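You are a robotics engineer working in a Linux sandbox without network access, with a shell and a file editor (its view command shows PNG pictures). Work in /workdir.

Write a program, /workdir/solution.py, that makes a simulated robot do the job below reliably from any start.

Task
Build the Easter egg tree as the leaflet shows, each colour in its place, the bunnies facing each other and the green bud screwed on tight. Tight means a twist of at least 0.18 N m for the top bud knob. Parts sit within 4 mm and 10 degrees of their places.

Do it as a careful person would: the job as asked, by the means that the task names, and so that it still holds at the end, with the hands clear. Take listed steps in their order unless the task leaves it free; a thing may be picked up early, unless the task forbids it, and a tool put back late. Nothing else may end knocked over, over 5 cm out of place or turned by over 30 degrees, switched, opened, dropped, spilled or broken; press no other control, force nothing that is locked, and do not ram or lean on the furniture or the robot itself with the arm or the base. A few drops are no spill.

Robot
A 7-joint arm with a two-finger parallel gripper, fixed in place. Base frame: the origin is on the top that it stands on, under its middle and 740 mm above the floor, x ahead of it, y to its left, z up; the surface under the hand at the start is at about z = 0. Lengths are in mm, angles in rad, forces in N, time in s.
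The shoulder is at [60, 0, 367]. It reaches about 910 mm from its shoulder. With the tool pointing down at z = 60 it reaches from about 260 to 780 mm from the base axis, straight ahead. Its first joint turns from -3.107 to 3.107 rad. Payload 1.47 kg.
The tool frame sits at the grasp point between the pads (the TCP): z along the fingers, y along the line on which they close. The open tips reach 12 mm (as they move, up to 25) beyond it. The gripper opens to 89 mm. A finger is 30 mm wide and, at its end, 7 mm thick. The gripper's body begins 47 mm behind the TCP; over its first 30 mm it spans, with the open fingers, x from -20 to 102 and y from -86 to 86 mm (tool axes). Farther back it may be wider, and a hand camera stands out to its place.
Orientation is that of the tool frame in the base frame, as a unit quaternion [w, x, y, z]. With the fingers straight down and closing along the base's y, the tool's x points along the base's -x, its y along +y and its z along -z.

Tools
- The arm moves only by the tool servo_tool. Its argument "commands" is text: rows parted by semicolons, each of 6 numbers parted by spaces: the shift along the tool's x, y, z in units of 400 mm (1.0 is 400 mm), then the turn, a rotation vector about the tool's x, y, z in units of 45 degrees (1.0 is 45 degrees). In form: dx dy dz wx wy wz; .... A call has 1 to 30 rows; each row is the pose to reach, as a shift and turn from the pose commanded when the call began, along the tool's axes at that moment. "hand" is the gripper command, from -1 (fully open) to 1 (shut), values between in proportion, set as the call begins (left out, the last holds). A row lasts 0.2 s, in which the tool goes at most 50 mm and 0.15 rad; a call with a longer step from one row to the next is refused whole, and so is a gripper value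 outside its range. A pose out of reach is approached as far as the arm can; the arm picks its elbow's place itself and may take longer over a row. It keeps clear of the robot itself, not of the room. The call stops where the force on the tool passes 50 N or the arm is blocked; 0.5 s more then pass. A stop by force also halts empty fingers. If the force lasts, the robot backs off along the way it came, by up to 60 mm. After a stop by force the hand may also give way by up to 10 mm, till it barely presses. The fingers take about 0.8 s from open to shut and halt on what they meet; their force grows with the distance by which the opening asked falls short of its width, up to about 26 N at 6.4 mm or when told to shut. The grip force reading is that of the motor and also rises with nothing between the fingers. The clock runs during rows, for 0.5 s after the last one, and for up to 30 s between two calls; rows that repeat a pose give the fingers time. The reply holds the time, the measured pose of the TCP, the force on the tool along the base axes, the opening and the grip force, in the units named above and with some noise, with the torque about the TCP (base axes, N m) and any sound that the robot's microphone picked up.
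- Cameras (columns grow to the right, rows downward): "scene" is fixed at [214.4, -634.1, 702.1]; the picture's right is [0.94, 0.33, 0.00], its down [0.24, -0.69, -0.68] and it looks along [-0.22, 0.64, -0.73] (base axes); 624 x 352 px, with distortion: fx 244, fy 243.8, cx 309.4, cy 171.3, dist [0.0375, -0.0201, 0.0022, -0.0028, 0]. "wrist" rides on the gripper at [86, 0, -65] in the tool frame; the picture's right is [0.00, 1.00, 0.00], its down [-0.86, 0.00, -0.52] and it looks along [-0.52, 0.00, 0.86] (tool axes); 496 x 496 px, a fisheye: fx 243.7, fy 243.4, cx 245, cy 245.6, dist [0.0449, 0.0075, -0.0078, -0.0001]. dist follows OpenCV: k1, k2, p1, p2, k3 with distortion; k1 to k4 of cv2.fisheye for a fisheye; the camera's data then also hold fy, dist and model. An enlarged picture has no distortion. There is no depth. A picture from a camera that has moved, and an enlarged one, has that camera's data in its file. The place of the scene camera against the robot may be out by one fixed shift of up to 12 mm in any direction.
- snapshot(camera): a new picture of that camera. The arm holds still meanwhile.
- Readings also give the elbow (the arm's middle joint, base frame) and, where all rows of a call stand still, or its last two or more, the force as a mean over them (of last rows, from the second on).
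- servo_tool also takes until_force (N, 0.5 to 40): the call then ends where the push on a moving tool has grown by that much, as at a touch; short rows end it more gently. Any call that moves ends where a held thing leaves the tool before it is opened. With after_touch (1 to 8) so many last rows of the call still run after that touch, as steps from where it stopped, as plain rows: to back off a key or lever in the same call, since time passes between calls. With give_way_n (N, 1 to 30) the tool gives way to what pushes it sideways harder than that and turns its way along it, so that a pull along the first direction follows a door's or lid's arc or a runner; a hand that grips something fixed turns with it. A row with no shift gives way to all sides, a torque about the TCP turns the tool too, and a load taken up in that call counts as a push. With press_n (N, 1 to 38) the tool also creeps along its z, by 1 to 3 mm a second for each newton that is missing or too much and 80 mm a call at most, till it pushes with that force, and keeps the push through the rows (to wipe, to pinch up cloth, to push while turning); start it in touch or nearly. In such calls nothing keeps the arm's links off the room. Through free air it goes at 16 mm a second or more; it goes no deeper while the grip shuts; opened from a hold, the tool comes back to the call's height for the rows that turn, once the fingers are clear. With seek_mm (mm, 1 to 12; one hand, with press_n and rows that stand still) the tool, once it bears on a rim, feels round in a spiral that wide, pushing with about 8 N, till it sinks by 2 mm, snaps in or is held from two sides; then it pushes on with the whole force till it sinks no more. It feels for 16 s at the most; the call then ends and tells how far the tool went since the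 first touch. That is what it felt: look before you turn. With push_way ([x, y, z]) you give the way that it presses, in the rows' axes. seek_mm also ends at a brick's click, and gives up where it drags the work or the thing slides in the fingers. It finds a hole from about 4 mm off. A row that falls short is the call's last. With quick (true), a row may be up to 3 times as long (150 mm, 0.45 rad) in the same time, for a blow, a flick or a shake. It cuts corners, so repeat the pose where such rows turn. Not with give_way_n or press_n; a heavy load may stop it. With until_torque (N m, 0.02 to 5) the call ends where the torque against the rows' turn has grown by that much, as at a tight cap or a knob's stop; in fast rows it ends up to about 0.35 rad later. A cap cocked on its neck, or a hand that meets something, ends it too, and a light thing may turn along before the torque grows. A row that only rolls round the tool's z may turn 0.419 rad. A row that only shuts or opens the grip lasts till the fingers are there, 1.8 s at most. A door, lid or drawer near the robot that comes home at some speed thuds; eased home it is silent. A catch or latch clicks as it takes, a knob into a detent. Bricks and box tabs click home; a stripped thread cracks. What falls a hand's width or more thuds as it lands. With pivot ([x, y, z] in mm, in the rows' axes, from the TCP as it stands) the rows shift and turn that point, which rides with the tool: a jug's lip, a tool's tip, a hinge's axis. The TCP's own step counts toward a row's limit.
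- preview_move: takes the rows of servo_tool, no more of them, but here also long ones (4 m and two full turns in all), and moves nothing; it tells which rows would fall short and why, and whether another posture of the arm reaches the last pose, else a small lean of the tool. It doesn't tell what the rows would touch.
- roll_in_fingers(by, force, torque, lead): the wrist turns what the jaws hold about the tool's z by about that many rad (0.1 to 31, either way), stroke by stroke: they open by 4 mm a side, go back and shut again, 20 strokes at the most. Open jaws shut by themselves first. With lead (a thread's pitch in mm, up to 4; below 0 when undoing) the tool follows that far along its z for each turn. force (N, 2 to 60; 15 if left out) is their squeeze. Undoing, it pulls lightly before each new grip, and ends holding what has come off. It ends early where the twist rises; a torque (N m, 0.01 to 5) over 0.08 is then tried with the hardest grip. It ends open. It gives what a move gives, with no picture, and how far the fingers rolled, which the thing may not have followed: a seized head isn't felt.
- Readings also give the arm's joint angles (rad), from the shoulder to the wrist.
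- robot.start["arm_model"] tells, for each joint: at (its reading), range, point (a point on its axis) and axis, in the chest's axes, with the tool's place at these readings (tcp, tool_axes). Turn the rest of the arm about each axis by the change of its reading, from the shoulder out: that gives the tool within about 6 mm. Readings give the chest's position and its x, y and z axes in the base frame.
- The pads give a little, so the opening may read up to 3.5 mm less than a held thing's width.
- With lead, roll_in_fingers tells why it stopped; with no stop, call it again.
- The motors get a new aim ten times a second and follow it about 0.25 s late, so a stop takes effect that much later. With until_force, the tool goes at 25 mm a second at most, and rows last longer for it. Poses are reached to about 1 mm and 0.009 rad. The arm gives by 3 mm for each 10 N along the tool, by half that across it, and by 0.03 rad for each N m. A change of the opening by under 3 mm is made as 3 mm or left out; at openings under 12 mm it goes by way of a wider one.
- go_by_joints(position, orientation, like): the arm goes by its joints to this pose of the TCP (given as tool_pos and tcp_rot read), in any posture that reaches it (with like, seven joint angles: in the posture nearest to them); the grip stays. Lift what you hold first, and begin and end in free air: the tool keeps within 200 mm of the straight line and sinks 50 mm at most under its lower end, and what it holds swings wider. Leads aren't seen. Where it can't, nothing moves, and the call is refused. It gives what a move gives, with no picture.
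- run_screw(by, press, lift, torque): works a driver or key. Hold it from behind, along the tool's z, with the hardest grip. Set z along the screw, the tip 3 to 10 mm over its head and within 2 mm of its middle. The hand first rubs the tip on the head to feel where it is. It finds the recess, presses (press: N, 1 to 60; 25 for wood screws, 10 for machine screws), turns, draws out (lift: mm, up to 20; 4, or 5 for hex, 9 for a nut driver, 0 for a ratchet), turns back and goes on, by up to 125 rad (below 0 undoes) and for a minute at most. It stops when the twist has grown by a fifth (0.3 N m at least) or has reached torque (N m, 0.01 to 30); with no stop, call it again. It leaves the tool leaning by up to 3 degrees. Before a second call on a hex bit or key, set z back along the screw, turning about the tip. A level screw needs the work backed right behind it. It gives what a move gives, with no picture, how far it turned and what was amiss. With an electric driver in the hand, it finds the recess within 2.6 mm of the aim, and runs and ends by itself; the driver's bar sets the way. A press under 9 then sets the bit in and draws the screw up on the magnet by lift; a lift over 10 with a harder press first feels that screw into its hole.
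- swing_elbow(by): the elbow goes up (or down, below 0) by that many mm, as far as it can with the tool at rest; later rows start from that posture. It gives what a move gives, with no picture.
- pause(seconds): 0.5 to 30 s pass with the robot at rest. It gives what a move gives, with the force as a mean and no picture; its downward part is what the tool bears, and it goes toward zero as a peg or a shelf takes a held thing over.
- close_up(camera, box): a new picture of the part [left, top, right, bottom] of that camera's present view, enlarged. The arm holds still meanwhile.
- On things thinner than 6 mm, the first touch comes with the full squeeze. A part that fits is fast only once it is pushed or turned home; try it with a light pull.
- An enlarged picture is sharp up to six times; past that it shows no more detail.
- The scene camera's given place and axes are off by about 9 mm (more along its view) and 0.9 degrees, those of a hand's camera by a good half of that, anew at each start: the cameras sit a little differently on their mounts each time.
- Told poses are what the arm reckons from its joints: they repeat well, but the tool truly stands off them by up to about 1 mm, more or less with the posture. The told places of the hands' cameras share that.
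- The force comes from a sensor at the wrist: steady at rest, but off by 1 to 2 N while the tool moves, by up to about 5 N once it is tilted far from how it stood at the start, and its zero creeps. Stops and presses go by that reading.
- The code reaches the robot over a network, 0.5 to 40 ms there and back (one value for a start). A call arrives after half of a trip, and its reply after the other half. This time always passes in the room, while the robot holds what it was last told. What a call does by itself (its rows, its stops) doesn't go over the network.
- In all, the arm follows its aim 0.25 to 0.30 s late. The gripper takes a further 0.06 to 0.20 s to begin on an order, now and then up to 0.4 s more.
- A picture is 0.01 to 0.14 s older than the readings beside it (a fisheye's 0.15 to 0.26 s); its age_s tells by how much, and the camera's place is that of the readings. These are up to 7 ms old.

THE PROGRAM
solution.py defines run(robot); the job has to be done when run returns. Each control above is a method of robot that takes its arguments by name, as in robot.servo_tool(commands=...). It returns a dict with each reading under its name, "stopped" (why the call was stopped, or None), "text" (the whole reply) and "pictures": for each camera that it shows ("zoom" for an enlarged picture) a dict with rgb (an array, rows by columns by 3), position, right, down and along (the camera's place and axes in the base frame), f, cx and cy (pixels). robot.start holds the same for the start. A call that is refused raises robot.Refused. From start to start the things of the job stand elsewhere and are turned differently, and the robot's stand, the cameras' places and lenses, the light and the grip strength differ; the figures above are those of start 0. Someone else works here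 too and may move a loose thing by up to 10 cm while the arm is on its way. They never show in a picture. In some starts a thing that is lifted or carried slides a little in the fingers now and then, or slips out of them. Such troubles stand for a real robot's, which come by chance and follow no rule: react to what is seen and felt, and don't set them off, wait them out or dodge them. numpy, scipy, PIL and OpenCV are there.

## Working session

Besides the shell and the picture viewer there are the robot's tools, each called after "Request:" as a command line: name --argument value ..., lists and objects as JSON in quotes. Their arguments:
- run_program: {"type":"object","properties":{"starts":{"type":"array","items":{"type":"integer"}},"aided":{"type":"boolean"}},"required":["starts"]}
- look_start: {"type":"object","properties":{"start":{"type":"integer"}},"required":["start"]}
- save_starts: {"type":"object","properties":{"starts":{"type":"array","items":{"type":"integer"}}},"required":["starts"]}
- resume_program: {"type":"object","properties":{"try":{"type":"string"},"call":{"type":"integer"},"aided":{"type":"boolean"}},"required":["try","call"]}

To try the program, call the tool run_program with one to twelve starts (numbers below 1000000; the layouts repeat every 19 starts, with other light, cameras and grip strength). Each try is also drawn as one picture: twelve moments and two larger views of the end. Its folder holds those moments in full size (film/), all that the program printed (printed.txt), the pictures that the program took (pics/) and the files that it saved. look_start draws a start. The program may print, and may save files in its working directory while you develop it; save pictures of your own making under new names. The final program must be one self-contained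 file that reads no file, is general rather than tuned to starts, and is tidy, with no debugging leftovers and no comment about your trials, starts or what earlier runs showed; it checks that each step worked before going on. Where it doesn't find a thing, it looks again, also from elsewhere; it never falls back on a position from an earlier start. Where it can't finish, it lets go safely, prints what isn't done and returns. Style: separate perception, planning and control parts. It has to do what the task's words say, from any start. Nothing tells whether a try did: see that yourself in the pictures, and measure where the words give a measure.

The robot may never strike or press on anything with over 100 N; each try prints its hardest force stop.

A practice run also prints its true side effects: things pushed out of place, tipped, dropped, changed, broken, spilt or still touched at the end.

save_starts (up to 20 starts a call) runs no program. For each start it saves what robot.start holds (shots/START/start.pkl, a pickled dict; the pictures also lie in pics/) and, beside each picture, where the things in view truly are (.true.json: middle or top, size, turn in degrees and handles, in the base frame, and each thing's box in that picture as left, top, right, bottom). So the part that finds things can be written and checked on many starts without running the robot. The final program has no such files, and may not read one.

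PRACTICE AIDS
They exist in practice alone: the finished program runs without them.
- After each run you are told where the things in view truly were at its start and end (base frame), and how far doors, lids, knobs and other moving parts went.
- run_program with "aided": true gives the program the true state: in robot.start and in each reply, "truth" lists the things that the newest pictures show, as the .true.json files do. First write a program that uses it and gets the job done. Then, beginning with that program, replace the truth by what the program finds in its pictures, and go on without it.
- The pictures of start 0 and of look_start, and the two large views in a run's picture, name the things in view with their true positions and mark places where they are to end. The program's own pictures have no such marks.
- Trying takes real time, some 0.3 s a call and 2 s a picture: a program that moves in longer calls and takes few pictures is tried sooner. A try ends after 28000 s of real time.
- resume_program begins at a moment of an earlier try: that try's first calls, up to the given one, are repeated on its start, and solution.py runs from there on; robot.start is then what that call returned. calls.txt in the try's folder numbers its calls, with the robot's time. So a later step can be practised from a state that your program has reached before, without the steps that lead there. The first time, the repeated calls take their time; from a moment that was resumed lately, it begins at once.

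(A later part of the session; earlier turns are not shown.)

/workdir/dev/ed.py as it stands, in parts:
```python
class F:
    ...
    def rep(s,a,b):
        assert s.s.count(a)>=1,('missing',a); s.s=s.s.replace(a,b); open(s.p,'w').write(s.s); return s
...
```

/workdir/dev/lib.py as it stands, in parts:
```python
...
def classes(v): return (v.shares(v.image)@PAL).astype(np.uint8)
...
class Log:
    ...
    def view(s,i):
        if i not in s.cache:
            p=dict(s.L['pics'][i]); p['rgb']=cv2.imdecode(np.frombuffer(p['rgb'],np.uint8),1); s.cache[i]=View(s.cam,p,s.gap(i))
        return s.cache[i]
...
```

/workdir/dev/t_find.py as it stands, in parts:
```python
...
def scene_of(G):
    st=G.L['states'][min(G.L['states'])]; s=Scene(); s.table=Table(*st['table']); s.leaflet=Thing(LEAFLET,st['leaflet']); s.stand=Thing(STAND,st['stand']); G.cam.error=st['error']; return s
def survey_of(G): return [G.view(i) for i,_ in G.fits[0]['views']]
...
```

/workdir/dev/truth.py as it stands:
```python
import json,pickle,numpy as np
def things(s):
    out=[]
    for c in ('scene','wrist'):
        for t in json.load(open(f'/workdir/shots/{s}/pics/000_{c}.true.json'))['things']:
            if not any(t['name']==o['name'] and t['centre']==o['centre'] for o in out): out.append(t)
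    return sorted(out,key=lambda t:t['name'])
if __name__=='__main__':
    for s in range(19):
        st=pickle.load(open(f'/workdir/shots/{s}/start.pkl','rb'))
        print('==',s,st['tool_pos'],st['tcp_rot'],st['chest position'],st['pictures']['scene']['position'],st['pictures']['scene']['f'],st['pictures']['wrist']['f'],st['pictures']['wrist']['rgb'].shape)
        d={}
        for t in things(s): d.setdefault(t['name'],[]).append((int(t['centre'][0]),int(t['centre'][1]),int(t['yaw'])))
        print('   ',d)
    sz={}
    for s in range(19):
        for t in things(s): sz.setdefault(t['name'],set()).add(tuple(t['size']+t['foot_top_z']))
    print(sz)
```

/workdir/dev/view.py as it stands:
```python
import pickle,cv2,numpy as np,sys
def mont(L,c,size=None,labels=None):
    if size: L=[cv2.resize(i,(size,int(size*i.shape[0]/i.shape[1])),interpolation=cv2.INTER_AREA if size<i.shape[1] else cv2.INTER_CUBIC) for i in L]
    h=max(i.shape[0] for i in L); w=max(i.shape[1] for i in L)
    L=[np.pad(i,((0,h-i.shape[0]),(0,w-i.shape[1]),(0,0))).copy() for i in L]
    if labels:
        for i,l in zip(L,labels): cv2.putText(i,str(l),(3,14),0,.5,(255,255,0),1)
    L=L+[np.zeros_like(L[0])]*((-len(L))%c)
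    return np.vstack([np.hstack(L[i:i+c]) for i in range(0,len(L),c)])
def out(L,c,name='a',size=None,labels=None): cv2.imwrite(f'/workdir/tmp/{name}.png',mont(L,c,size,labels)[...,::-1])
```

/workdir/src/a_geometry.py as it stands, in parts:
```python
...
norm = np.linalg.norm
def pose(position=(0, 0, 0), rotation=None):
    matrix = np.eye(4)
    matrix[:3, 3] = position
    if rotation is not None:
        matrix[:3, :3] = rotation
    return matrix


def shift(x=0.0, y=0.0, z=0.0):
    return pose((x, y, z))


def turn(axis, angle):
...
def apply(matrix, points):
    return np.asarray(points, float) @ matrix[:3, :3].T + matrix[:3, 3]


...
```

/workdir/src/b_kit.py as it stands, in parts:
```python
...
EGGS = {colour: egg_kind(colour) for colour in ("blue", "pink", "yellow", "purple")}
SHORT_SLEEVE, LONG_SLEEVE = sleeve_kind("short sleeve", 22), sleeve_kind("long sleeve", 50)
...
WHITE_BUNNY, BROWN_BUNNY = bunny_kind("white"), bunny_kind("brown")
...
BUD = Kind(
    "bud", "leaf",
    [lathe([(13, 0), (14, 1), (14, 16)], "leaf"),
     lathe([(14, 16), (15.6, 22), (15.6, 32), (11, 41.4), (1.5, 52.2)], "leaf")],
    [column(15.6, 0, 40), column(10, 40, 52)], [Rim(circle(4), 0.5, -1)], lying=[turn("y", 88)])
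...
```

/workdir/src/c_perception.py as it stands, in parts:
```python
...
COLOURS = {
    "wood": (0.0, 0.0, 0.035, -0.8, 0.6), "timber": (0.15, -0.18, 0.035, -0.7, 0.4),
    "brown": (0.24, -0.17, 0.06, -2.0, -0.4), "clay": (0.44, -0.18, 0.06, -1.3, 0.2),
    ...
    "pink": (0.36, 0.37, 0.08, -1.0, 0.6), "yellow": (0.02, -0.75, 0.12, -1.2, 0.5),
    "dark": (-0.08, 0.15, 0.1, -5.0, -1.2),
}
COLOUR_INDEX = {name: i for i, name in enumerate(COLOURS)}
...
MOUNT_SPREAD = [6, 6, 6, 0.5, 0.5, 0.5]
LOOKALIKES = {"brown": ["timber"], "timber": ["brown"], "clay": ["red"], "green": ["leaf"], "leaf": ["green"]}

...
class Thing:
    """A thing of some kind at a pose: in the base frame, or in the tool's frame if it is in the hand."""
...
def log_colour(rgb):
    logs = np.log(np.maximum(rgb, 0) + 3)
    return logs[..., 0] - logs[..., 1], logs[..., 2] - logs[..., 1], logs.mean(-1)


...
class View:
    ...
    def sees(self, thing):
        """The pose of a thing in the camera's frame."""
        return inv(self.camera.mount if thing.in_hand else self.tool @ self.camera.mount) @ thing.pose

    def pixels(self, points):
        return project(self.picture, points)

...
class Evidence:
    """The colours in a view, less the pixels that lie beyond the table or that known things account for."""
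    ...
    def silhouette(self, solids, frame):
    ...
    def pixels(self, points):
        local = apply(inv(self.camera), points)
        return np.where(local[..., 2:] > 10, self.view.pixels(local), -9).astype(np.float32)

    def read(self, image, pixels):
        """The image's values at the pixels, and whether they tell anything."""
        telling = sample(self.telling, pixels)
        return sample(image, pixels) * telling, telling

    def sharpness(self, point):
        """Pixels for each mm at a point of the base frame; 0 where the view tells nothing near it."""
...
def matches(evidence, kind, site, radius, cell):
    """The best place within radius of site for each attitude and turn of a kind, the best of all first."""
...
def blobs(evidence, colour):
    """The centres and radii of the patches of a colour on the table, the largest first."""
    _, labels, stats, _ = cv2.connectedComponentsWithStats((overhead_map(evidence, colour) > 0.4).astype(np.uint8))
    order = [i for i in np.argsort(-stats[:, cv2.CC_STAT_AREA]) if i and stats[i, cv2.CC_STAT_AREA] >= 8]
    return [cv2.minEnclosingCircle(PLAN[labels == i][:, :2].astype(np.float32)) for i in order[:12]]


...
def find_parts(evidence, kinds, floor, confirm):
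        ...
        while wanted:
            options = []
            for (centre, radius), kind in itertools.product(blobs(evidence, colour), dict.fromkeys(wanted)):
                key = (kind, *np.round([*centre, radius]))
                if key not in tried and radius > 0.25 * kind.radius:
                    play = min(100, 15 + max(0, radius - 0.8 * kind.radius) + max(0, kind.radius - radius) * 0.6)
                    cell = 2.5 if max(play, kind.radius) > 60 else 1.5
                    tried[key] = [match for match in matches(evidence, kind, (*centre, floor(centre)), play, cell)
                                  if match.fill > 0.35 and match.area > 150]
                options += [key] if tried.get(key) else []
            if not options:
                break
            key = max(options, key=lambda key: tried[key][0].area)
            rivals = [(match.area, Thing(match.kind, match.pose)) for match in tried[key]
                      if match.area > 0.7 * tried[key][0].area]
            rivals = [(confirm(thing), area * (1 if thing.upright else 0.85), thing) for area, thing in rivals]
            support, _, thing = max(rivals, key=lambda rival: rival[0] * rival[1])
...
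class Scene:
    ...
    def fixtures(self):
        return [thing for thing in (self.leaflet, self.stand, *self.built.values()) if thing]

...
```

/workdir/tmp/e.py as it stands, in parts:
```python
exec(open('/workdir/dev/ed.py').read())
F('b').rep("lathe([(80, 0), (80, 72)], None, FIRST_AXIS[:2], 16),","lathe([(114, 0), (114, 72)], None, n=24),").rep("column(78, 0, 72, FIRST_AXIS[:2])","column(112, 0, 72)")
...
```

```bash
cd /workdir && cat dev/lib.py dev/suffix.py dev/make.py tmp/d6.py dev/t_find.py dev/n; ls
```

```text
import glob,pickle,sys,time
sys.path.insert(0,'/workdir/dev')
for f in sorted(glob.glob('/workdir/src/[a-f]_*.py')): exec(compile(open(f).read(),f,'exec'))
from view import out
np.set_printoptions(precision=2,suppress=True,linewidth=170)
PAL=np.array([[200,170,120],[255,140,0],[110,50,20],[230,100,60],[255,0,0],[255,255,255],[120,200,100],[0,110,0],[60,120,255],[150,60,220],[255,130,190],[255,255,0],[0,0,0]],float)
def classes(v): return (v.shares(v.image)@PAL).astype(np.uint8)
def load(r): return pickle.load(open(glob.glob(f'/workdir/runs/{r}/log.pkl')[0] if '_' in r else glob.glob(f'/workdir/runs/{r}*/log.pkl')[0],'rb'))
def draw(v,things,around=()):
    im=v.picture['rgb'].copy()
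    for t in things:
        o=[a for a in around if a is not t]+([] if t.kind.name=='fingers' else [Thing(fingers_kind(v.gap),UPRIGHT,True)])
        for pc,X,u,n in outline_samples(v,t,o,5):
            for p in u: cv2.circle(im,tuple((p*16).astype(int)),10,(0,255,255),-1,cv2.LINE_AA,4)
    return im
def vec(T): v=to_vector(T); v[3:]=np.degrees(v[3:]); return v
KINDS={k.name:k for k in [s.kind for s in leaflet_steps()]+[STAND,LEAFLET,ROBOT_BASE]}
class Log:
    def __init__(s,r):
        s.L=load(r); s.cam=Camera(); s.cache={}; s.fits=s.L['fits']; s.calls=s.L['calls']; s.cam.wood=s.fits[-1]['wood']; s.cam.error=s.fits[-1]['error']
    def gap(s,i):
        for n,k,r,t in s.calls[:s.L['pics'][i]['call']][::-1]:
            if 'finger_gap' in r: return r['finger_gap']
        return 88.9
    def view(s,i):
        if i not in s.cache:
            p=dict(s.L['pics'][i]); p['rgb']=cv2.imdecode(np.frombuffer(p['rgb'],np.uint8),1); s.cache[i]=View(s.cam,p,s.gap(i))
        return s.cache[i]
    def thing(s,t,gap=None): return Thing(fingers_kind(gap) if t[0]=='fingers' else KINDS[t[0]],t[1].copy(),t[2])
    def show(s,n,last=2):
        f=s.fits[n]; s.cam.error=f['error']; around=[s.thing(t) for t in f['around']]
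        return [draw(s.view(i),[s.thing(g['thing'],gap) for g in f['guesses'] if not g['views'] or i in g['views']],around) for i,gap in f['views'][-last:]]
def scene_at(G,call=None):
    st=G.L['states'][call or max(G.L['states'])]; s=Scene(); s.table=Table(*st['table']); s.leaflet=Thing(LEAFLET,st['leaflet']); s.stand=Thing(STAND,st['stand']); G.cam.error=st['error']
    s.steps=leaflet_steps(); s.loose=[Thing(KINDS[n],p) for n,p,_ in st['loose']]; s.built={s.steps[i]:Thing(s.steps[i].kind,p) for i,p in st['built'].items()}; return s


# ---- DEV LOGGING (not in the final file)
import pickle, time, traceback, os, sys
np.set_printoptions(precision=1, suppress=True, linewidth=170)
LOG = dict(calls=[], pics=[], fits=[], notes=[], states={})
def _vec(T): v = to_vector(T); v[3:] = np.degrees(v[3:]); return v
def note(*a):
    LOG['notes'].append('[%d] ' % len(LOG['calls']) + ' '.join(str(x) for x in a))
USUAL = ('clock', 'tool_pos', 'tcp_rot', 'contact_force', 'ft_torque', 'finger_gap', 'grip_force', 'joint', 'elbow', 'chest', 'mean force', 'stopped', 'fingers rolled', 'strokes')
class Recorder:
    def __init__(s, robot): s.r = robot; s.start = robot.start; s.Refused = robot.Refused
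    def __getattr__(s, name):
        def call(**kw):
            t = time.time(); reply = getattr(s.r, name)(**kw)
            for k, p in reply.get('pictures', {}).items():
                p['index'] = len(LOG['pics']); LOG['pics'].append({**p, 'rgb': cv2.imencode('.png', p['rgb'])[1].tobytes(), 'call': len(LOG['calls']) + 1})
            LOG['calls'].append((name, kw, {k: v for k, v in reply.items() if k != 'pictures'}, time.time() - t))
            if name not in ('snapshot', 'close_up', 'preview_move'):
                odd = [l for l in reply['text'].split('\n') if not l.startswith(USUAL)]
                if odd: note('ODD', odd)
            return reply
        return call
_fit = fit
def _th(t): return (t.kind.name, t.pose.copy(), t.in_hand)
def fit(guesses, views, around=(), reaches=(4, 2, 1, 0.6), mount_spread=None):
    e0 = views[0].camera.error if views else None
    _fit(guesses, views, around, reaches, mount_spread)
    who = sys._getframe(1).f_code.co_name
    LOG['fits'].append(dict(who=who, call=len(LOG['calls']), views=[(v.picture['index'], v.gap) for v in views], around=[_th(t) for t in [*around, *(views[-1].hand[1:] if views else [])] if all(t is not g.thing for g in guesses)],
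        reaches=reaches, e0=e0, error=views[0].camera.error, wood=views[0].camera.wood,
        guesses=[dict(thing=_th(g.thing), first=g.first, frame=g.frame, spread=g.spread, support=g.support(), views=g.views and [v.picture['index'] for v in g.views]) for g in guesses]))
    g = guesses[-1]
    if sys._getframe(2).f_code.co_name not in ('find_loose', 'confirm') and who != 'find_loose':
        d = _vec(inv(g.frame) @ g.thing.pose @ inv(g.first) @ g.frame); wide = who in ('attempt', 'track_branch')
        note(' #%d' % (len(LOG['fits']) - 1), who, g.thing.kind.name, d, 's%.2f' % g.support(), '!' * bool(not wide and who not in ('find_fixtures', 'calibrate') and (g.support() < 0.7 or norm(d[:3]) > (4.5 if who == 'locate' else 2.5))))
_presence = presence
def presence(view, thing, others):
    r = _presence(view, thing, others)
    if r is not None: note(' #p%d presence' % view.picture['index'], thing.kind.name, '%.2f' % r, '')
    return r
def _wrap(cls, name, after=None):
    f = getattr(cls, name)
    def g(self, *a, **k):
        try: r = f(self, *a, **k)
        except Trouble as e:
            if not getattr(e, 'noted', 0): e.noted = 1; note('TROUBLE in', name, e)
            raise
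        if after: after(self, r, *a, **k)
        return r
    setattr(cls, name, g)
def _state(job):
    s = job.scene
    return dict(table=(s.table.frame, s.table.half), leaflet=s.leaflet.pose, stand=s.stand.pose, loose=[_th(t) for t in s.loose], built={job.steps.index(k): t.pose for k, t in s.built.items()},
                error=job.arm.camera.error, wood=job.arm.camera.wood, offset=job.arm.offset, held=job.arm.held and _th(job.arm.held), grip_gap=job.arm.grip_gap, tight=job.bud_is_tight)
def _keep(job, *a, **k): LOG['states'][len(LOG['calls'])] = _state(job)
KINDS = {k.name: k for k in [s.kind for s in leaflet_steps()] + [STAND, LEAFLET, ROBOT_BASE]}
def restore(job, st):
    s = job.scene; s.table = Table(*st['table']); s.leaflet = Thing(LEAFLET, st['leaflet']); s.stand = Thing(STAND, st['stand'])
    s.loose = [Thing(KINDS[n], p) for n, p, _ in st['loose']]; s.built = {job.steps[i]: Thing(job.steps[i].kind, p) for i, p in st['built'].items()}
    job.arm.camera.error, job.arm.camera.wood, job.arm.camera.calibrated = st['error'], st['wood'], True; job.bud_is_tight = st.get('tight', False)
    if st.get('held'): job.arm.held, job.arm.grip_gap = Thing(KINDS[st['held'][0]], st['held'][1], True), st['grip_gap']
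def _chosen(job, t, *a, **k):
    if t: note('plan', t.part.kind.name, '' if t.part.upright else 'LYING', 'c%.1f' % t.cost, 'hold', t.hold.point, np.round(to_polar(t.start @ t.grasp)[:5]).astype(int), np.round(to_polar(t.goal @ t.grasp)[:5]).astype(int), '!' * bool(t.cost > 12))
    else: note('plan none of', len(a[0]))
_wrap(Job, 'choose', _chosen)
_wrap(Job, 'look_round', lambda j, r: (note('LOOKED mount', _vec(j.arm.camera.error), 'found', len(j.scene.loose), 'of', len(j.missing()), [t.kind.name for t in j.scene.loose if not t.upright]), _keep(j)))
_wrap(Job, 'build', lambda j, r, s: (note('BUILT', s.kind.name, ''), _keep(j)))
_wrap(Job, 'take', lambda j, r, t: note('taken gap', j.arm.gap, ''))
_wrap(Job, 'work')
_wrap(Job, 'inspect')
_wrap(Job, 'put_down', lambda j, r, g: (note('PUT DOWN', j.scene.loose[-1].kind.name), _keep(j)))
_wrap(Arm, 'feel', lambda a, r, way, steps, force, **k: note('feel', force, r, a.tool[:3, 3], a.force, '!' * (force > 5)))
_wrap(Arm, 'twist', lambda a, r: note('twist %.3f' % r, 'grip', max(c[2].get('grip_force', 0) for c in LOG['calls'][-5:])))
_wrap(Job, 'insert', lambda j, r, s: note('home', (inv(j.scene.seat(s)) @ j.arm.tool @ j.arm.held.pose)[:3, 3], ''))
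_wrap(Arm, 'command', lambda a, r, name, **k: name != 'servo_tool' and note(name, r, a.told, LOG['calls'][-1][2].get('fingers rolled', ''), '' if name != 'roll_in_fingers' else '.'))
_track_held = Scene.track_held
def _track(self, held, views, play):
    first = held.pose; r = _track_held(self, held, views, play); d = _vec(held.pose @ inv(first)); m = norm(apply(held.pose, held.kind.centre) - apply(first, held.kind.centre))
    if m > 1.2 or norm(d[3:]) > 3 or r < 0.7: note('SLID', held.kind.name, '%.1f mm %.1f deg s%.2f' % (m, norm(d[3:]), r))
    return r
Scene.track_held = _track
_wrap(Scene, 'track_branch', lambda s, r, step, v: note('branch', step.kind.name, _vec(inv(s.seat(step)) @ s.built[step].pose), 's%.2f' % r, '!' * bool(r < 0.7)))
_wrap(Scene, 'doubts', lambda s, r, v: r and note('DOUBTS', [x.kind.name for x in r]))
_wrap(Job, 'unwind' if 0 else 'free_hand')
if RESUME:
    _look = Job.look_round
    def _first(j): restore(j, RESUME); _keep(j); Job.look_round = _look
    Job.look_round = _first
def run(robot):
    t0 = time.time(); job = None
    try:
        job = Job(Recorder(robot)); DEV_HOOK(job)
    except Exception as e:
        note('EXC', traceback.format_exc()[-700:] if not isinstance(e, Trouble) else e); print(LOG['notes'][-1])
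    try: _keep(job)
    except Exception: pass
    print('%d calls %d pics %.0fs (robot %.0fs)' % (len(LOG['calls']), len(LOG['pics']), time.time() - t0, sum(c[3] for c in LOG['calls'])))
    pickle.dump(LOG, open('log.pkl', 'wb')); open('notes.txt', 'w').write('\n'.join(LOG['notes']) + '\n')

"""make.py [final] | [resume RUN CALL] [hook FILE]"""
import glob,sys,pickle,numpy as np
a=sys.argv[1:]; s=''.join(open(f).read() for f in sorted(glob.glob('/workdir/src/[a-f]_*.py')))
if 'final' not in a:
    res='None'
    if 'resume' in a:
        i=a.index('resume'); L=pickle.load(open(sorted(glob.glob(f'/workdir/runs/{a[i+1]}*/log.pkl'))[0],'rb')); print(sorted(L['states']))
        res='__import__("pickle").loads(%r)'%pickle.dumps(L['states'][int(a[i+2])])
    s+='\nRESUME = '+res+'\nDEV_HOOK = lambda job: job.run()\n'+open('/workdir/dev/suffix.py').read()
    if 'hook' in a: s+=open(a[a.index('hook')+1]).read()
compile(s,'solution.py','exec'); open('/workdir/solution.py','w').write(s)
sys_argv=__import__('sys').argv; runs=sys_argv[1:]; del sys_argv[1:]
exec(open('/workdir/dev/t_find.py').read())
import collections
ims=[]
for r in runs:
    G=Log(r); st=G.L['states'][min(G.L['states'])]
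    have=collections.Counter(t[0] for t in st['loose']); want=collections.Counter(s.kind.name for s in leaflet_steps()); print(r,'missing',want-have)
    print([(t[0],t[1][:2,3].round().tolist()) for t in st['loose'] if 'sleeve' in t[0] or 'brown' in t[0]])
    for i,f in enumerate(G.fits):
        if f['call']==min(G.L['states']) and f['who']=='locate' and ('sleeve' in f['guesses'][0]['thing'][0] or 'brown' in f['guesses'][0]['thing'][0]): g=f['guesses'][0]; print('  ',i,g['thing'][0],g['thing'][1][:3,3].round(),g['thing'][1][2,2].round(),round(g['support'],2))
    s=scene_of(G); V=survey_of(G); ev=[Evidence(v,[s.base,*s.fixtures()],s.table) for v in V]
    m=overhead_map(ev,'brown'); ims.append((np.dstack([m]*3)*255).astype(np.uint8)[::-1]); print([(np.round(c).tolist(),round(r)) for c,r in blobs(ev,'brown')])
out(ims,3,'a',461)
exec(open('/workdir/dev/lib.py').read())
def scene_of(G):
    st=G.L['states'][min(G.L['states'])]; s=Scene(); s.table=Table(*st['table']); s.leaflet=Thing(LEAFLET,st['leaflet']); s.stand=Thing(STAND,st['stand']); G.cam.error=st['error']; return s
def survey_of(G): return [G.view(i) for i,_ in G.fits[0]['views']]
from truth import things as truth
def check(r,verbose=False):
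    G=Log(r); s=scene_of(G); V=survey_of(G); t0=time.time(); sup={}
    loc=s.locate
    def spy(p,v,x):
        g=loc(p,v,x); sup[p]=g.support()
        if verbose: print('   ',p.kind.name,p.upright,p.centre,round(heading(p.pose[:2,0])),round(sup[p],2))
        return g
    s.locate=spy; s.find_loose(V,[x.kind for x in leaflet_steps()]); T=truth(int(glob.glob(f'/workdir/runs/{r}*')[0].split('start')[1])%19); o=[]
    for p in s.loose:
        t=min(T,key=lambda t:norm(np.array(t['centre'][:2])-p.centre[:2])); d=p.centre[:2]-t['centre'][:2]
        dy=(heading(p.pose[:2,0])-t['yaw']+90)%p.kind.period-90 if p.kind.period and norm(d)<20 else 0
        if 2<norm(d)<20 or abs(dy)>3 or sup[p]<.8 or p.upright==(p.kind is BUD): o.append('%s%s %.0f,%.0f y%.0f s%.2f'%(p.kind.name,'' if p.upright else '(L)',*d,dy,sup[p]))
    print(r,len(s.loose),'%.0fs'%(time.time()-t0),'; '.join(o)); return G,s,V
if __name__=='__main__' and len(sys.argv)>1:
    for r in sys.argv[1:]: check(r)
#!/bin/bash
# short notes of runs: only flagged lines
for f in /workdir/runs/$1*/notes.txt; do echo "== $f" | sed 's#/workdir/runs/##;s#/notes.txt##'; grep -v ' $' $f | cut -c1-260; done
dev
pics
runs
shots
solution.py
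src
start0
tmp
```

```bash
cd /workdir && cat > tmp/d7.py <<'E'
sys_argv=__import__('sys').argv; del sys_argv[1:]
exec(open('/workdir/dev/t_find.py').read())
ims=[]
for r,xy,k in (('037_start5',(45,449),SHORT_SLEEVE),('037_start7',(52,421),LONG_SLEEVE),('037_start3',(321,229),SHORT_SLEEVE),('037_start5',(37,232),LONG_SLEEVE)):
    try: G=Log(r)
    except Exception as e: print(r,e); continue
    s=scene_of(G); V=survey_of(G); ev=[Evidence(v,[s.base,*s.fixtures()],s.table) for v in V]
    bl=[(c,rad) for c,rad in blobs(ev,'brown') if norm(np.array(c)-xy)<40]
    print(r,k.name,k.radius,[(np.round(c),round(rad)) for c,rad in bl])
    for m in matches(ev,k,(*xy,0),20,1.5)[:3]: print('   ',m.pose[:3,3],m.pose[2,2].round(),round(m.area),round(m.fill,2))
    rk=sorted(ev,key=lambda e:-e.sharpness(np.array([*xy,10.])))[:3]
    for e in rk:
        p=e.pixels(np.array([[*xy,12.]]))[0].astype(int); h=int(30*e.sharpness(np.array([*xy,10.])))+10
        x0,y0=max(p[0]-h,0),max(p[1]-h,0)
        a=e.view.picture['rgb'][y0:p[1]+h,x0:p[0]+h]; b=(classes(e.view)*(0.3+0.7*e.telling[...,None])).astype(np.uint8)[y0:p[1]+h,x0:p[0]+h]
        ims+= [a,b]
out(ims,6,'a',200)
E
ls runs | tail -8; python3 tmp/d7.py
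```

```text
033_start1
034_start1
035_start1
036_start2
037_start3
037_start4
037_start5
037_start7
037_start5 short sleeve 16.91892431568863 [(array([ 49., 447.]), 16)]
    [ 39.57 438.93  14.  ] 0.0 106 0.13
    [ 56.43 453.07  14.  ] 0.0 106 0.13
    [ 46.5 447.5   0. ] 1.0 101 0.12
037_start7 long sleeve 27.95084971874737 [(array([ 50., 428.]), 22)]
    [ 55.  422.5   0. ] 1.0 384 0.31
    [ 73.99 416.95  14.  ] 0.0 -70 -0.04
    [ 27.01 434.05  14.  ] 0.0 -70 -0.04
037_start3 short sleeve 16.91892431568863 [(array([324., 225.]), 17)]
    [324.  227.5   0. ] 1.0 281 0.32
    [322.09 236.83  14.  ] 0.0 267 0.31
    [325.91 215.17  14.  ] 0.0 267 0.31
037_start5 long sleeve 27.95084971874737 [(array([ 37., 225.]), 25)]
    [ 41.5 229.    0. ] 1.0 843 0.67
    [ 35.66 192.38  14.  ] 0.0 703 0.59
    [ 44.34 241.62  14.  ] 0.0 703 0.59
```

View /workdir/tmp/a.png

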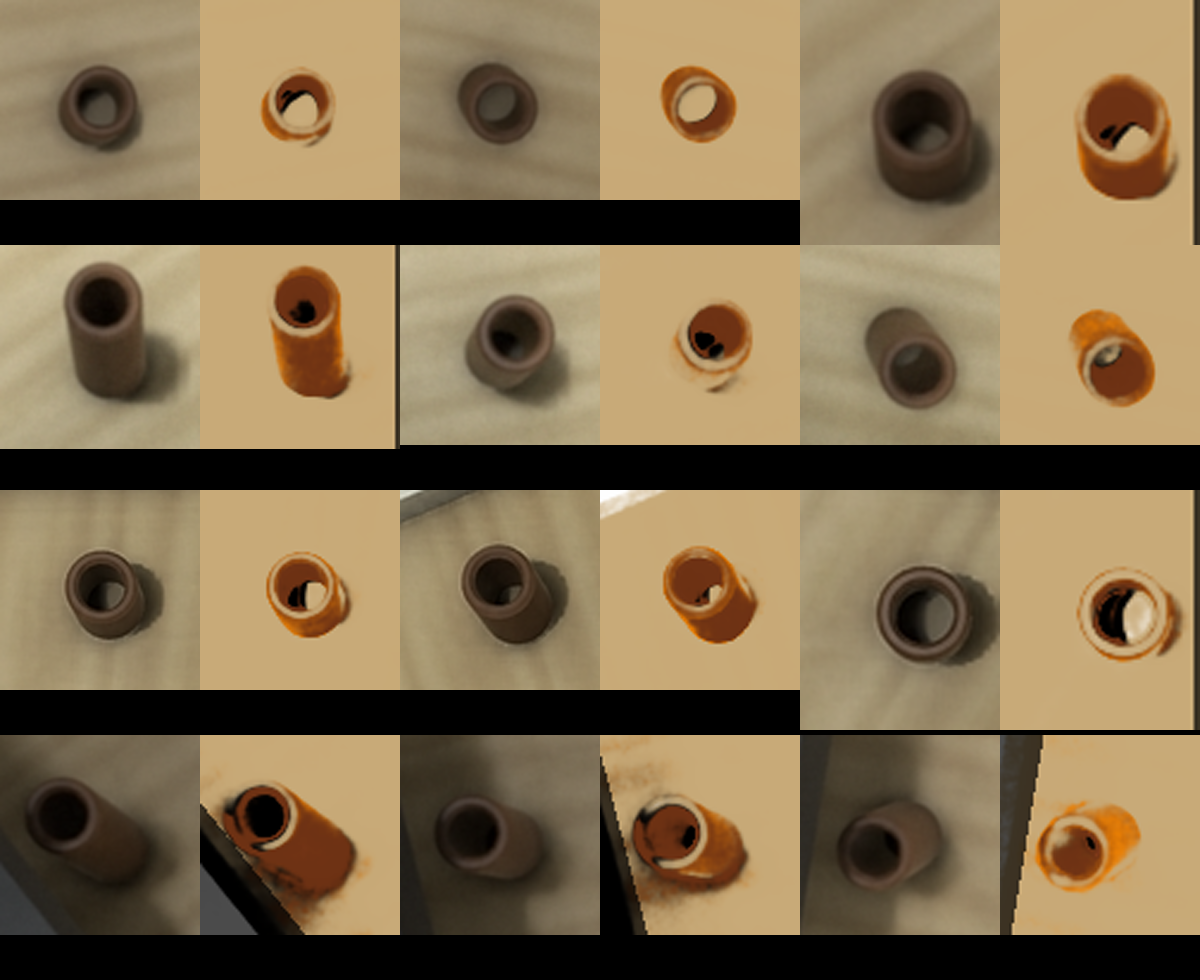

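```bash
cd /workdir && ls runs | tr '\n' ' '; cat > tmp/d8.py <<'E'
sys_argv=__import__('sys').argv; runs=sys_argv[1:]; del sys_argv[1:]
exec(open('/workdir/dev/t_find.py').read())
import matplotlib; matplotlib.use('Agg'); import matplotlib.pyplot as plt
fig,ax=plt.subplots(2,len(runs),figsize=(3.2*len(runs),6.4),squeeze=False)
for c,r in enumerate(runs):
    G=Log(r); s=scene_of(G); V=survey_of(G); T=truth(int(r.split('start')[1])%19); B=[];W=[]
    for t in T:
        n=t['name'] if 'name' in t else None
        k=SHORT_SLEEVE if abs(t['size'][2]-22)<1.5 and abs(t['size'][0]-28)<2 else LONG_SLEEVE if abs(t['size'][2]-50)<1.5 and abs(t['size'][0]-28)<2 else None
        if not k: continue
        th=Thing(k,shift(*t['centre'][:2],0))
        for v in V:
            if v.wide: continue
            e=Evidence(v,[s.base,*s.fixtures()],s.table); m=e.silhouette(k.solids,v.sees(th))
            if m.sum()<200: continue
            a=cv2.erode(m,np.ones((7,7),np.uint8))*e.telling>0; b=(cv2.dilate(m,np.ones((61,61),np.uint8))-cv2.dilate(m,np.ones((9,9),np.uint8)))*e.telling>0
            L=np.dstack(log_colour(v.image))-[G.cam.wood[0],G.cam.wood[1],v.wood_light]
            B.append(L[a][::5]);W.append(L[b][::15])
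    B=np.vstack(B);W=np.vstack(W)
    for row,(i,j) in enumerate(((0,1),(0,2))):
        ax[row,c].plot(W[:,i],W[:,j],'.',ms=1,c='y'); ax[row,c].plot(B[:,i],B[:,j],'.',ms=1,c='r'); ax[row,c].set_xlim(-.2,.5); ax[row,c].set_ylim(*((-.35,.35) if j==1 else (-2.5,.4))); ax[row,c].grid(); ax[row,c].set_title(r)
plt.tight_layout(); plt.savefig('tmp/a.png',dpi=75)
E
cat dev/truth.py; python3 tmp/d8.py 036_start2 037_start3 037_start4 037_start5 037_start7
```

```text
002_start1 003_start3 004_start8 005_start3 006_start8 007_start8 008_start5 009_start0 009_start1 009_start12 009_start17 009_start4 009_start7 010_start17 011_start0 011_start1 011_start12 011_start4 012_start8 013_start7 014_start0 015_start0 016_start0 017_start0 018_start0 019_start0 020_start0 021_start0 022_start0 023_start0 024_start0 025_start0 026_start0 027_start0 028_start0 029_start1 030_start1 031_start1 032_start1 033_start1 034_start1 035_start1 036_start2 037_start3 037_start4 037_start5 037_start7 import json,pickle,numpy as np
def things(s):
    out=[]
    for c in ('scene','wrist'):
        for t in json.load(open(f'/workdir/shots/{s}/pics/000_{c}.true.json'))['things']:
            if not any(t['name']==o['name'] and t['centre']==o['centre'] for o in out): out.append(t)
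    return sorted(out,key=lambda t:t['name'])
if __name__=='__main__':
    for s in range(19):
        st=pickle.load(open(f'/workdir/shots/{s}/start.pkl','rb'))
        print('==',s,st['tool_pos'],st['tcp_rot'],st['chest position'],st['pictures']['scene']['position'],st['pictures']['scene']['f'],st['pictures']['wrist']['f'],st['pictures']['wrist']['rgb'].shape)
        d={}
        for t in things(s): d.setdefault(t['name'],[]).append((int(t['centre'][0]),int(t['centre'][1]),int(t['yaw'])))
        print('   ',d)
    sz={}
    for s in range(19):
        for t in things(s): sz.setdefault(t['name'],set()).add(tuple(t['size']+t['foot_top_z']))
    print(sz)Traceback (most recent call last):
  File "/workdir/tmp/d8.py", line 3, in <module>
    import matplotlib; matplotlib.use('Agg'); import matplotlib.pyplot as plt
    ^^^^^^^^^^^^^^^^^
ModuleNotFoundError: No module named 'matplotlib'
```

```bash
cd /workdir && python3 - <<'E'
s=open('tmp/d8.py').read()
s=s.replace("import matplotlib; matplotlib.use('Agg'); import matplotlib.pyplot as plt\n","").replace("fig,ax=plt.subplots(2,len(runs),figsize=(3.2*len(runs),6.4),squeeze=False)","IM=[[],[]]")
i=s.index("        ax[row,c].plot")
s=s[:i]+'''        im=np.full((280,280,3),255,np.uint8); lo,hi=((-.35,.35) if j==1 else (-2.5,.3))
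        f=lambda P:(((P[:,0]+.2)/.7*280).astype(int).clip(0,279),(280-(P[:,1]-lo)/(hi-lo)*280).astype(int).clip(0,279))
        for g in np.arange(-.2,.5,.1): im[:,int((g+.2)/.7*280)]=0 if abs(g)<.01 else 210
        for g in (np.arange(-.3,.31,.1) if j==1 else np.arange(-2,.1,.5)): im[int(280-(g-lo)/(hi-lo)*280)]=0 if abs(g)<.01 else 210
        for P,col in ((W,(200,160,0)),(B,(220,0,0))): x,y=f(P[:,[i,j]]); im[y,x]=col
        IM[row].append(im)
out(IM[0]+IM[1],len(runs),'a',280)
'''
open('tmp/d8.py','w').write(s)
E
python3 tmp/d8.py 036_start2 037_start3 037_start4 037_start5 037_start7
```

```text
(no output)
```

View /workdir/tmp/a.png

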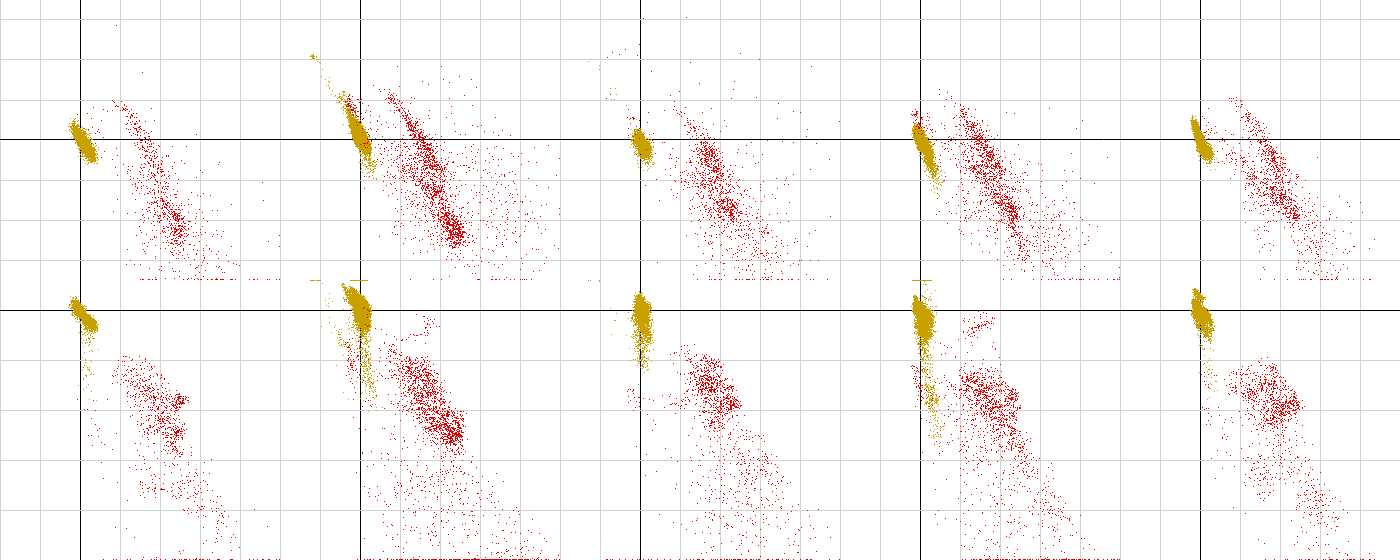

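```bash
cd /workdir && cat dev/ed.py; python3 - <<'E'
exec(open('/workdir/dev/ed.py').read())
F('c').rep('''    "wood": (0.0, 0.0, 0.035, -0.8, 0.6), "timber": (0.15, -0.18, 0.035, -0.7, 0.4),''','''    "wood": (0.0, 0.0, 0.035, -1.3, 0.6), "timber": (0.15, -0.18, 0.035, -0.7, 0.4),''').rep('''    "dark": (-0.08, 0.15, 0.1, -5.0, -1.2),
''','''    "dark": (-0.08, 0.15, 0.1, -5.0, -1.2), "glossy brown": (0.15, 0.0, 0.035, -1.3, -0.45),
''').rep('''LOOKALIKES = {"brown": ["timber"], "timber": ["brown"], "clay": ["red"], "green": ["leaf"], "leaf": ["green"]}''',
'''LOOKALIKES = {"brown": ["glossy brown", "timber"], "timber": ["brown"], "clay": ["red"], "green": ["leaf"], "leaf": ["green"]}''').rep("if match.fill > 0.35 and match.area > 150]","if match.fill > 0.22 and match.area > 110]")
E
sed -i 's/\[0,0,0\]\],float)/[0,0,0],[170,90,70]],float)/' dev/lib.py
python3 tmp/d7.py; nproc; for r in 036_start2 037_start3 037_start4 037_start5 037_start7 029_start1 028_start0 013_start7 012_start8 011_start12 010_start17; do (python3 dev/t_find.py $r 2>&1 | tail -1) & done; wait
```

```text
class F:
    def __init__(s,c):
        import glob; s.p=glob.glob(f'/workdir/src/{c}_*.py')[0]; s.s=open(s.p).read()
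    def rep(s,a,b):
        assert s.s.count(a)>=1,('missing',a); s.s=s.s.replace(a,b); open(s.p,'w').write(s.s); return s
    def cut(s,a,b,new):
        i=s.s.index(a); j=s.s.index(b,i); s.s=s.s[:i]+new+s.s[j:]; open(s.p,'w').write(s.s); return s
037_start5 short sleeve 16.91892431568863 [(array([ 48., 446.]), 17)]
    [ 46.5 447.5   0. ] 1.0 379 0.44
    [ 56.84 442.24  14.  ] 0.0 362 0.44
    [ 36.16 449.76  14.  ] 0.0 362 0.44
037_start7 long sleeve 27.95084971874737 [(array([ 51., 429.]), 22)]
    [ 53.5 422.5   0. ] 1.0 766 0.62
    [ 73.99 416.95  14.  ] 0.0 289 0.17
    [ 27.01 434.05  14.  ] 0.0 289 0.17
037_start3 short sleeve 16.91892431568863 [(array([322., 225.]), 18)]
    [324.  227.5   0. ] 1.0 519 0.59
    [320.85 238.04  14.  ] 0.0 494 0.57
    [327.15 216.96  14.  ] 0.0 494 0.57
037_start5 long sleeve 27.95084971874737 [(array([ 36., 224.]), 25)]
    [ 40.  230.5   0. ] 1.0 979 0.76
    [ 37.05 192.04  14.  ] 0.0 752 0.64
    [ 39.95 241.96  14.  ] 0.0 752 0.64
2
TypeError: list indices must be integers or slices, not str
IndexError: list index out of range
IndexError: list index out of range
TypeError: list indices must be integers or slices, not str
IndexError: list index out of range
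TypeError: list indices must be integers or slices, not str
036_start2 19 64s long branch 0,1 y-0 s0.72; medium branch -2,1 y1 s0.79; short branch 0,2 y-0 s0.75; white bunny -1,-0 y-0 s0.79; brown bunny 81,-51 y0 s0.70
037_start3 19 64s long branch 2,-1 y-0 s0.83; white bunny 1,-1 y1 s0.78; short sleeve 1,-1 y0 s0.74; pink egg 2,-1 y0 s0.97
037_start5 19 67s medium branch 0,-1 y-0 s0.75; white bunny -0,-2 y1 s0.74; brown bunny -54,-3 y0 s0.72; short sleeve 1,-2 y0 s0.84
037_start4 19 68s white bunny -1,-1 y0 s0.79; brown bunny 65,3 y0 s0.78
037_start7 19 68s short branch -0,0 y0 s0.71; white bunny -0,0 y-0 s0.78; brown bunny 16,78 y0 s0.78; tulip 61,21 y0 s0.76
```

View /workdir/tmp/a.png

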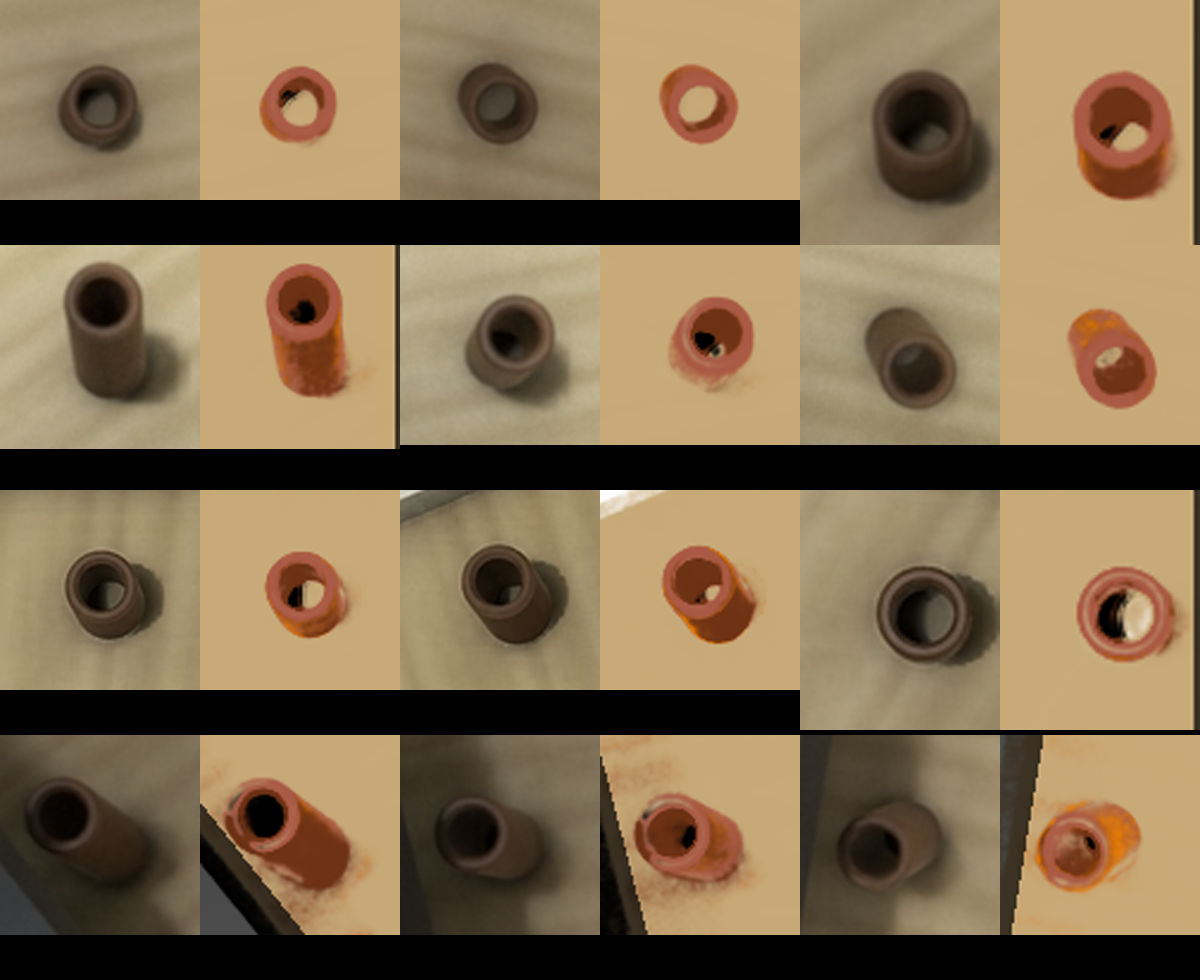

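```bash
cd /workdir && cat > tmp/d9.py <<'E'
exec(open('/workdir/dev/lib.py').read())
k=WHITE_BUNNY; P=k.points[:,[0,2]].astype(np.float32); H=cv2.convexHull(P)[:,0]
g=np.stack(np.meshgrid(np.arange(-30,30,.5),np.arange(0,80,.5)),-1).reshape(-1,2); w=np.zeros(len(g))
for s in k.solids:
    h=cv2.convexHull(s.points[:,[0,2]].astype(np.float32)); ins=np.array([cv2.pointPolygonTest(h,tuple(map(float,p)),False)>=0 for p in g]); w=np.maximum(w,ins*np.ptp(s.points[:,1]))
c=(g*w[:,None]).sum(0)/w.sum(); print(c)
A=np.arange(-180,180,.25); h=np.array([apply(turn('y',a),[c[0],0,c[1]])[2]-apply(turn('y',a),k.points)[:,2].min() for a in A])
for i in range(len(A)):
    if h[i]==np.roll(h,-i+8)[:17].min(): print(A[i],h[i].round(2),'barriers',[ (np.roll(h,-i)[::d][:120].max()-h[i]).round(2) for d in (1,-1)])
# egg resting attitude for solid egg
for k in (EGGS['blue'],BUD):
    pr=np.vstack([np.c_[norm(s.points[:,:2],axis=1),s.points[:,2]] for s in k.solids]); z=np.linspace(0,pr[:,1].max(),200); o=np.argsort(pr[:,1]); r=np.interp(z,pr[o,1],pr[o,0]); cz=(z*r*r).sum()/(r*r).sum()
    A=np.arange(0,180,1.); h=np.array([apply(turn('y',a),[0,0,cz])[2]-apply(turn('y',a),k.points)[:,2].min() for a in A]); print(k.name,cz,A[h.argmin()],h[::10].round(1))
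E
python3 tmp/d9.py; grep -h "plan bud" runs/03[67]*/notes.txt; grep -n -i "slipped" runs/0*/notes.txt | cut -c1-200
```

```text
[ 1.6  28.27]
-114.75 21.74 barriers [np.float64(6.14), np.float64(16.27)]
-60.25 28.51 barriers [np.float64(4.27), np.float64(0.27)]
0.0 28.27 barriers [np.float64(3.02), np.float64(4.51)]
76.75 19.59 barriers [np.float64(7.08), np.float64(9.54)]
blue egg 18.138106310074996 100.0 [18.1 19.5 20.4 20.5 20.1 19.3 18.4 17.5 16.7 16.2 16.1 16.4 17.3 18.7 20.1 21.5 22.6 23.2]
bud 21.932533518008626 86.0 [21.9 23.9 25.1 25.5 25.2 24.2 22.6 20.3 17.4 15.6 17.1 18.1 19.3 20.9 24.2 27.  29.  30.1]
[698] plan bud LYING c2.6 hold (0, 0, 27) [ 21 598  30  70  53] [ 20 535  32  10 -35] 
[724] plan bud  c0.0 hold (0, 0, 27) [ 20 520  33  -5   0] [ 24 259 213 -29   0] 
[861] plan bud LYING c1.9 hold (0, 0, 27) [ 50 481  28 -94  63] [ 50 412  32  10 -25] 
[889] plan bud  c1.1 hold (0, 0, 27) [ 50 400  33  -5   0] [ 10 213 212 -88   0] 
[795] plan bud LYING c7.6 hold (0, 0, 27) [  6 465  30 -55  54] [  5 415  32  10 -35] 
[820] plan bud  c1.8 hold (0, 0, 27) [  5 400  33  -5   0] [-46 244 213 -88   0] 
runs/037_start7/notes.txt:65:[208] TROUBLE in command the white bunny has slipped out of the hand
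```

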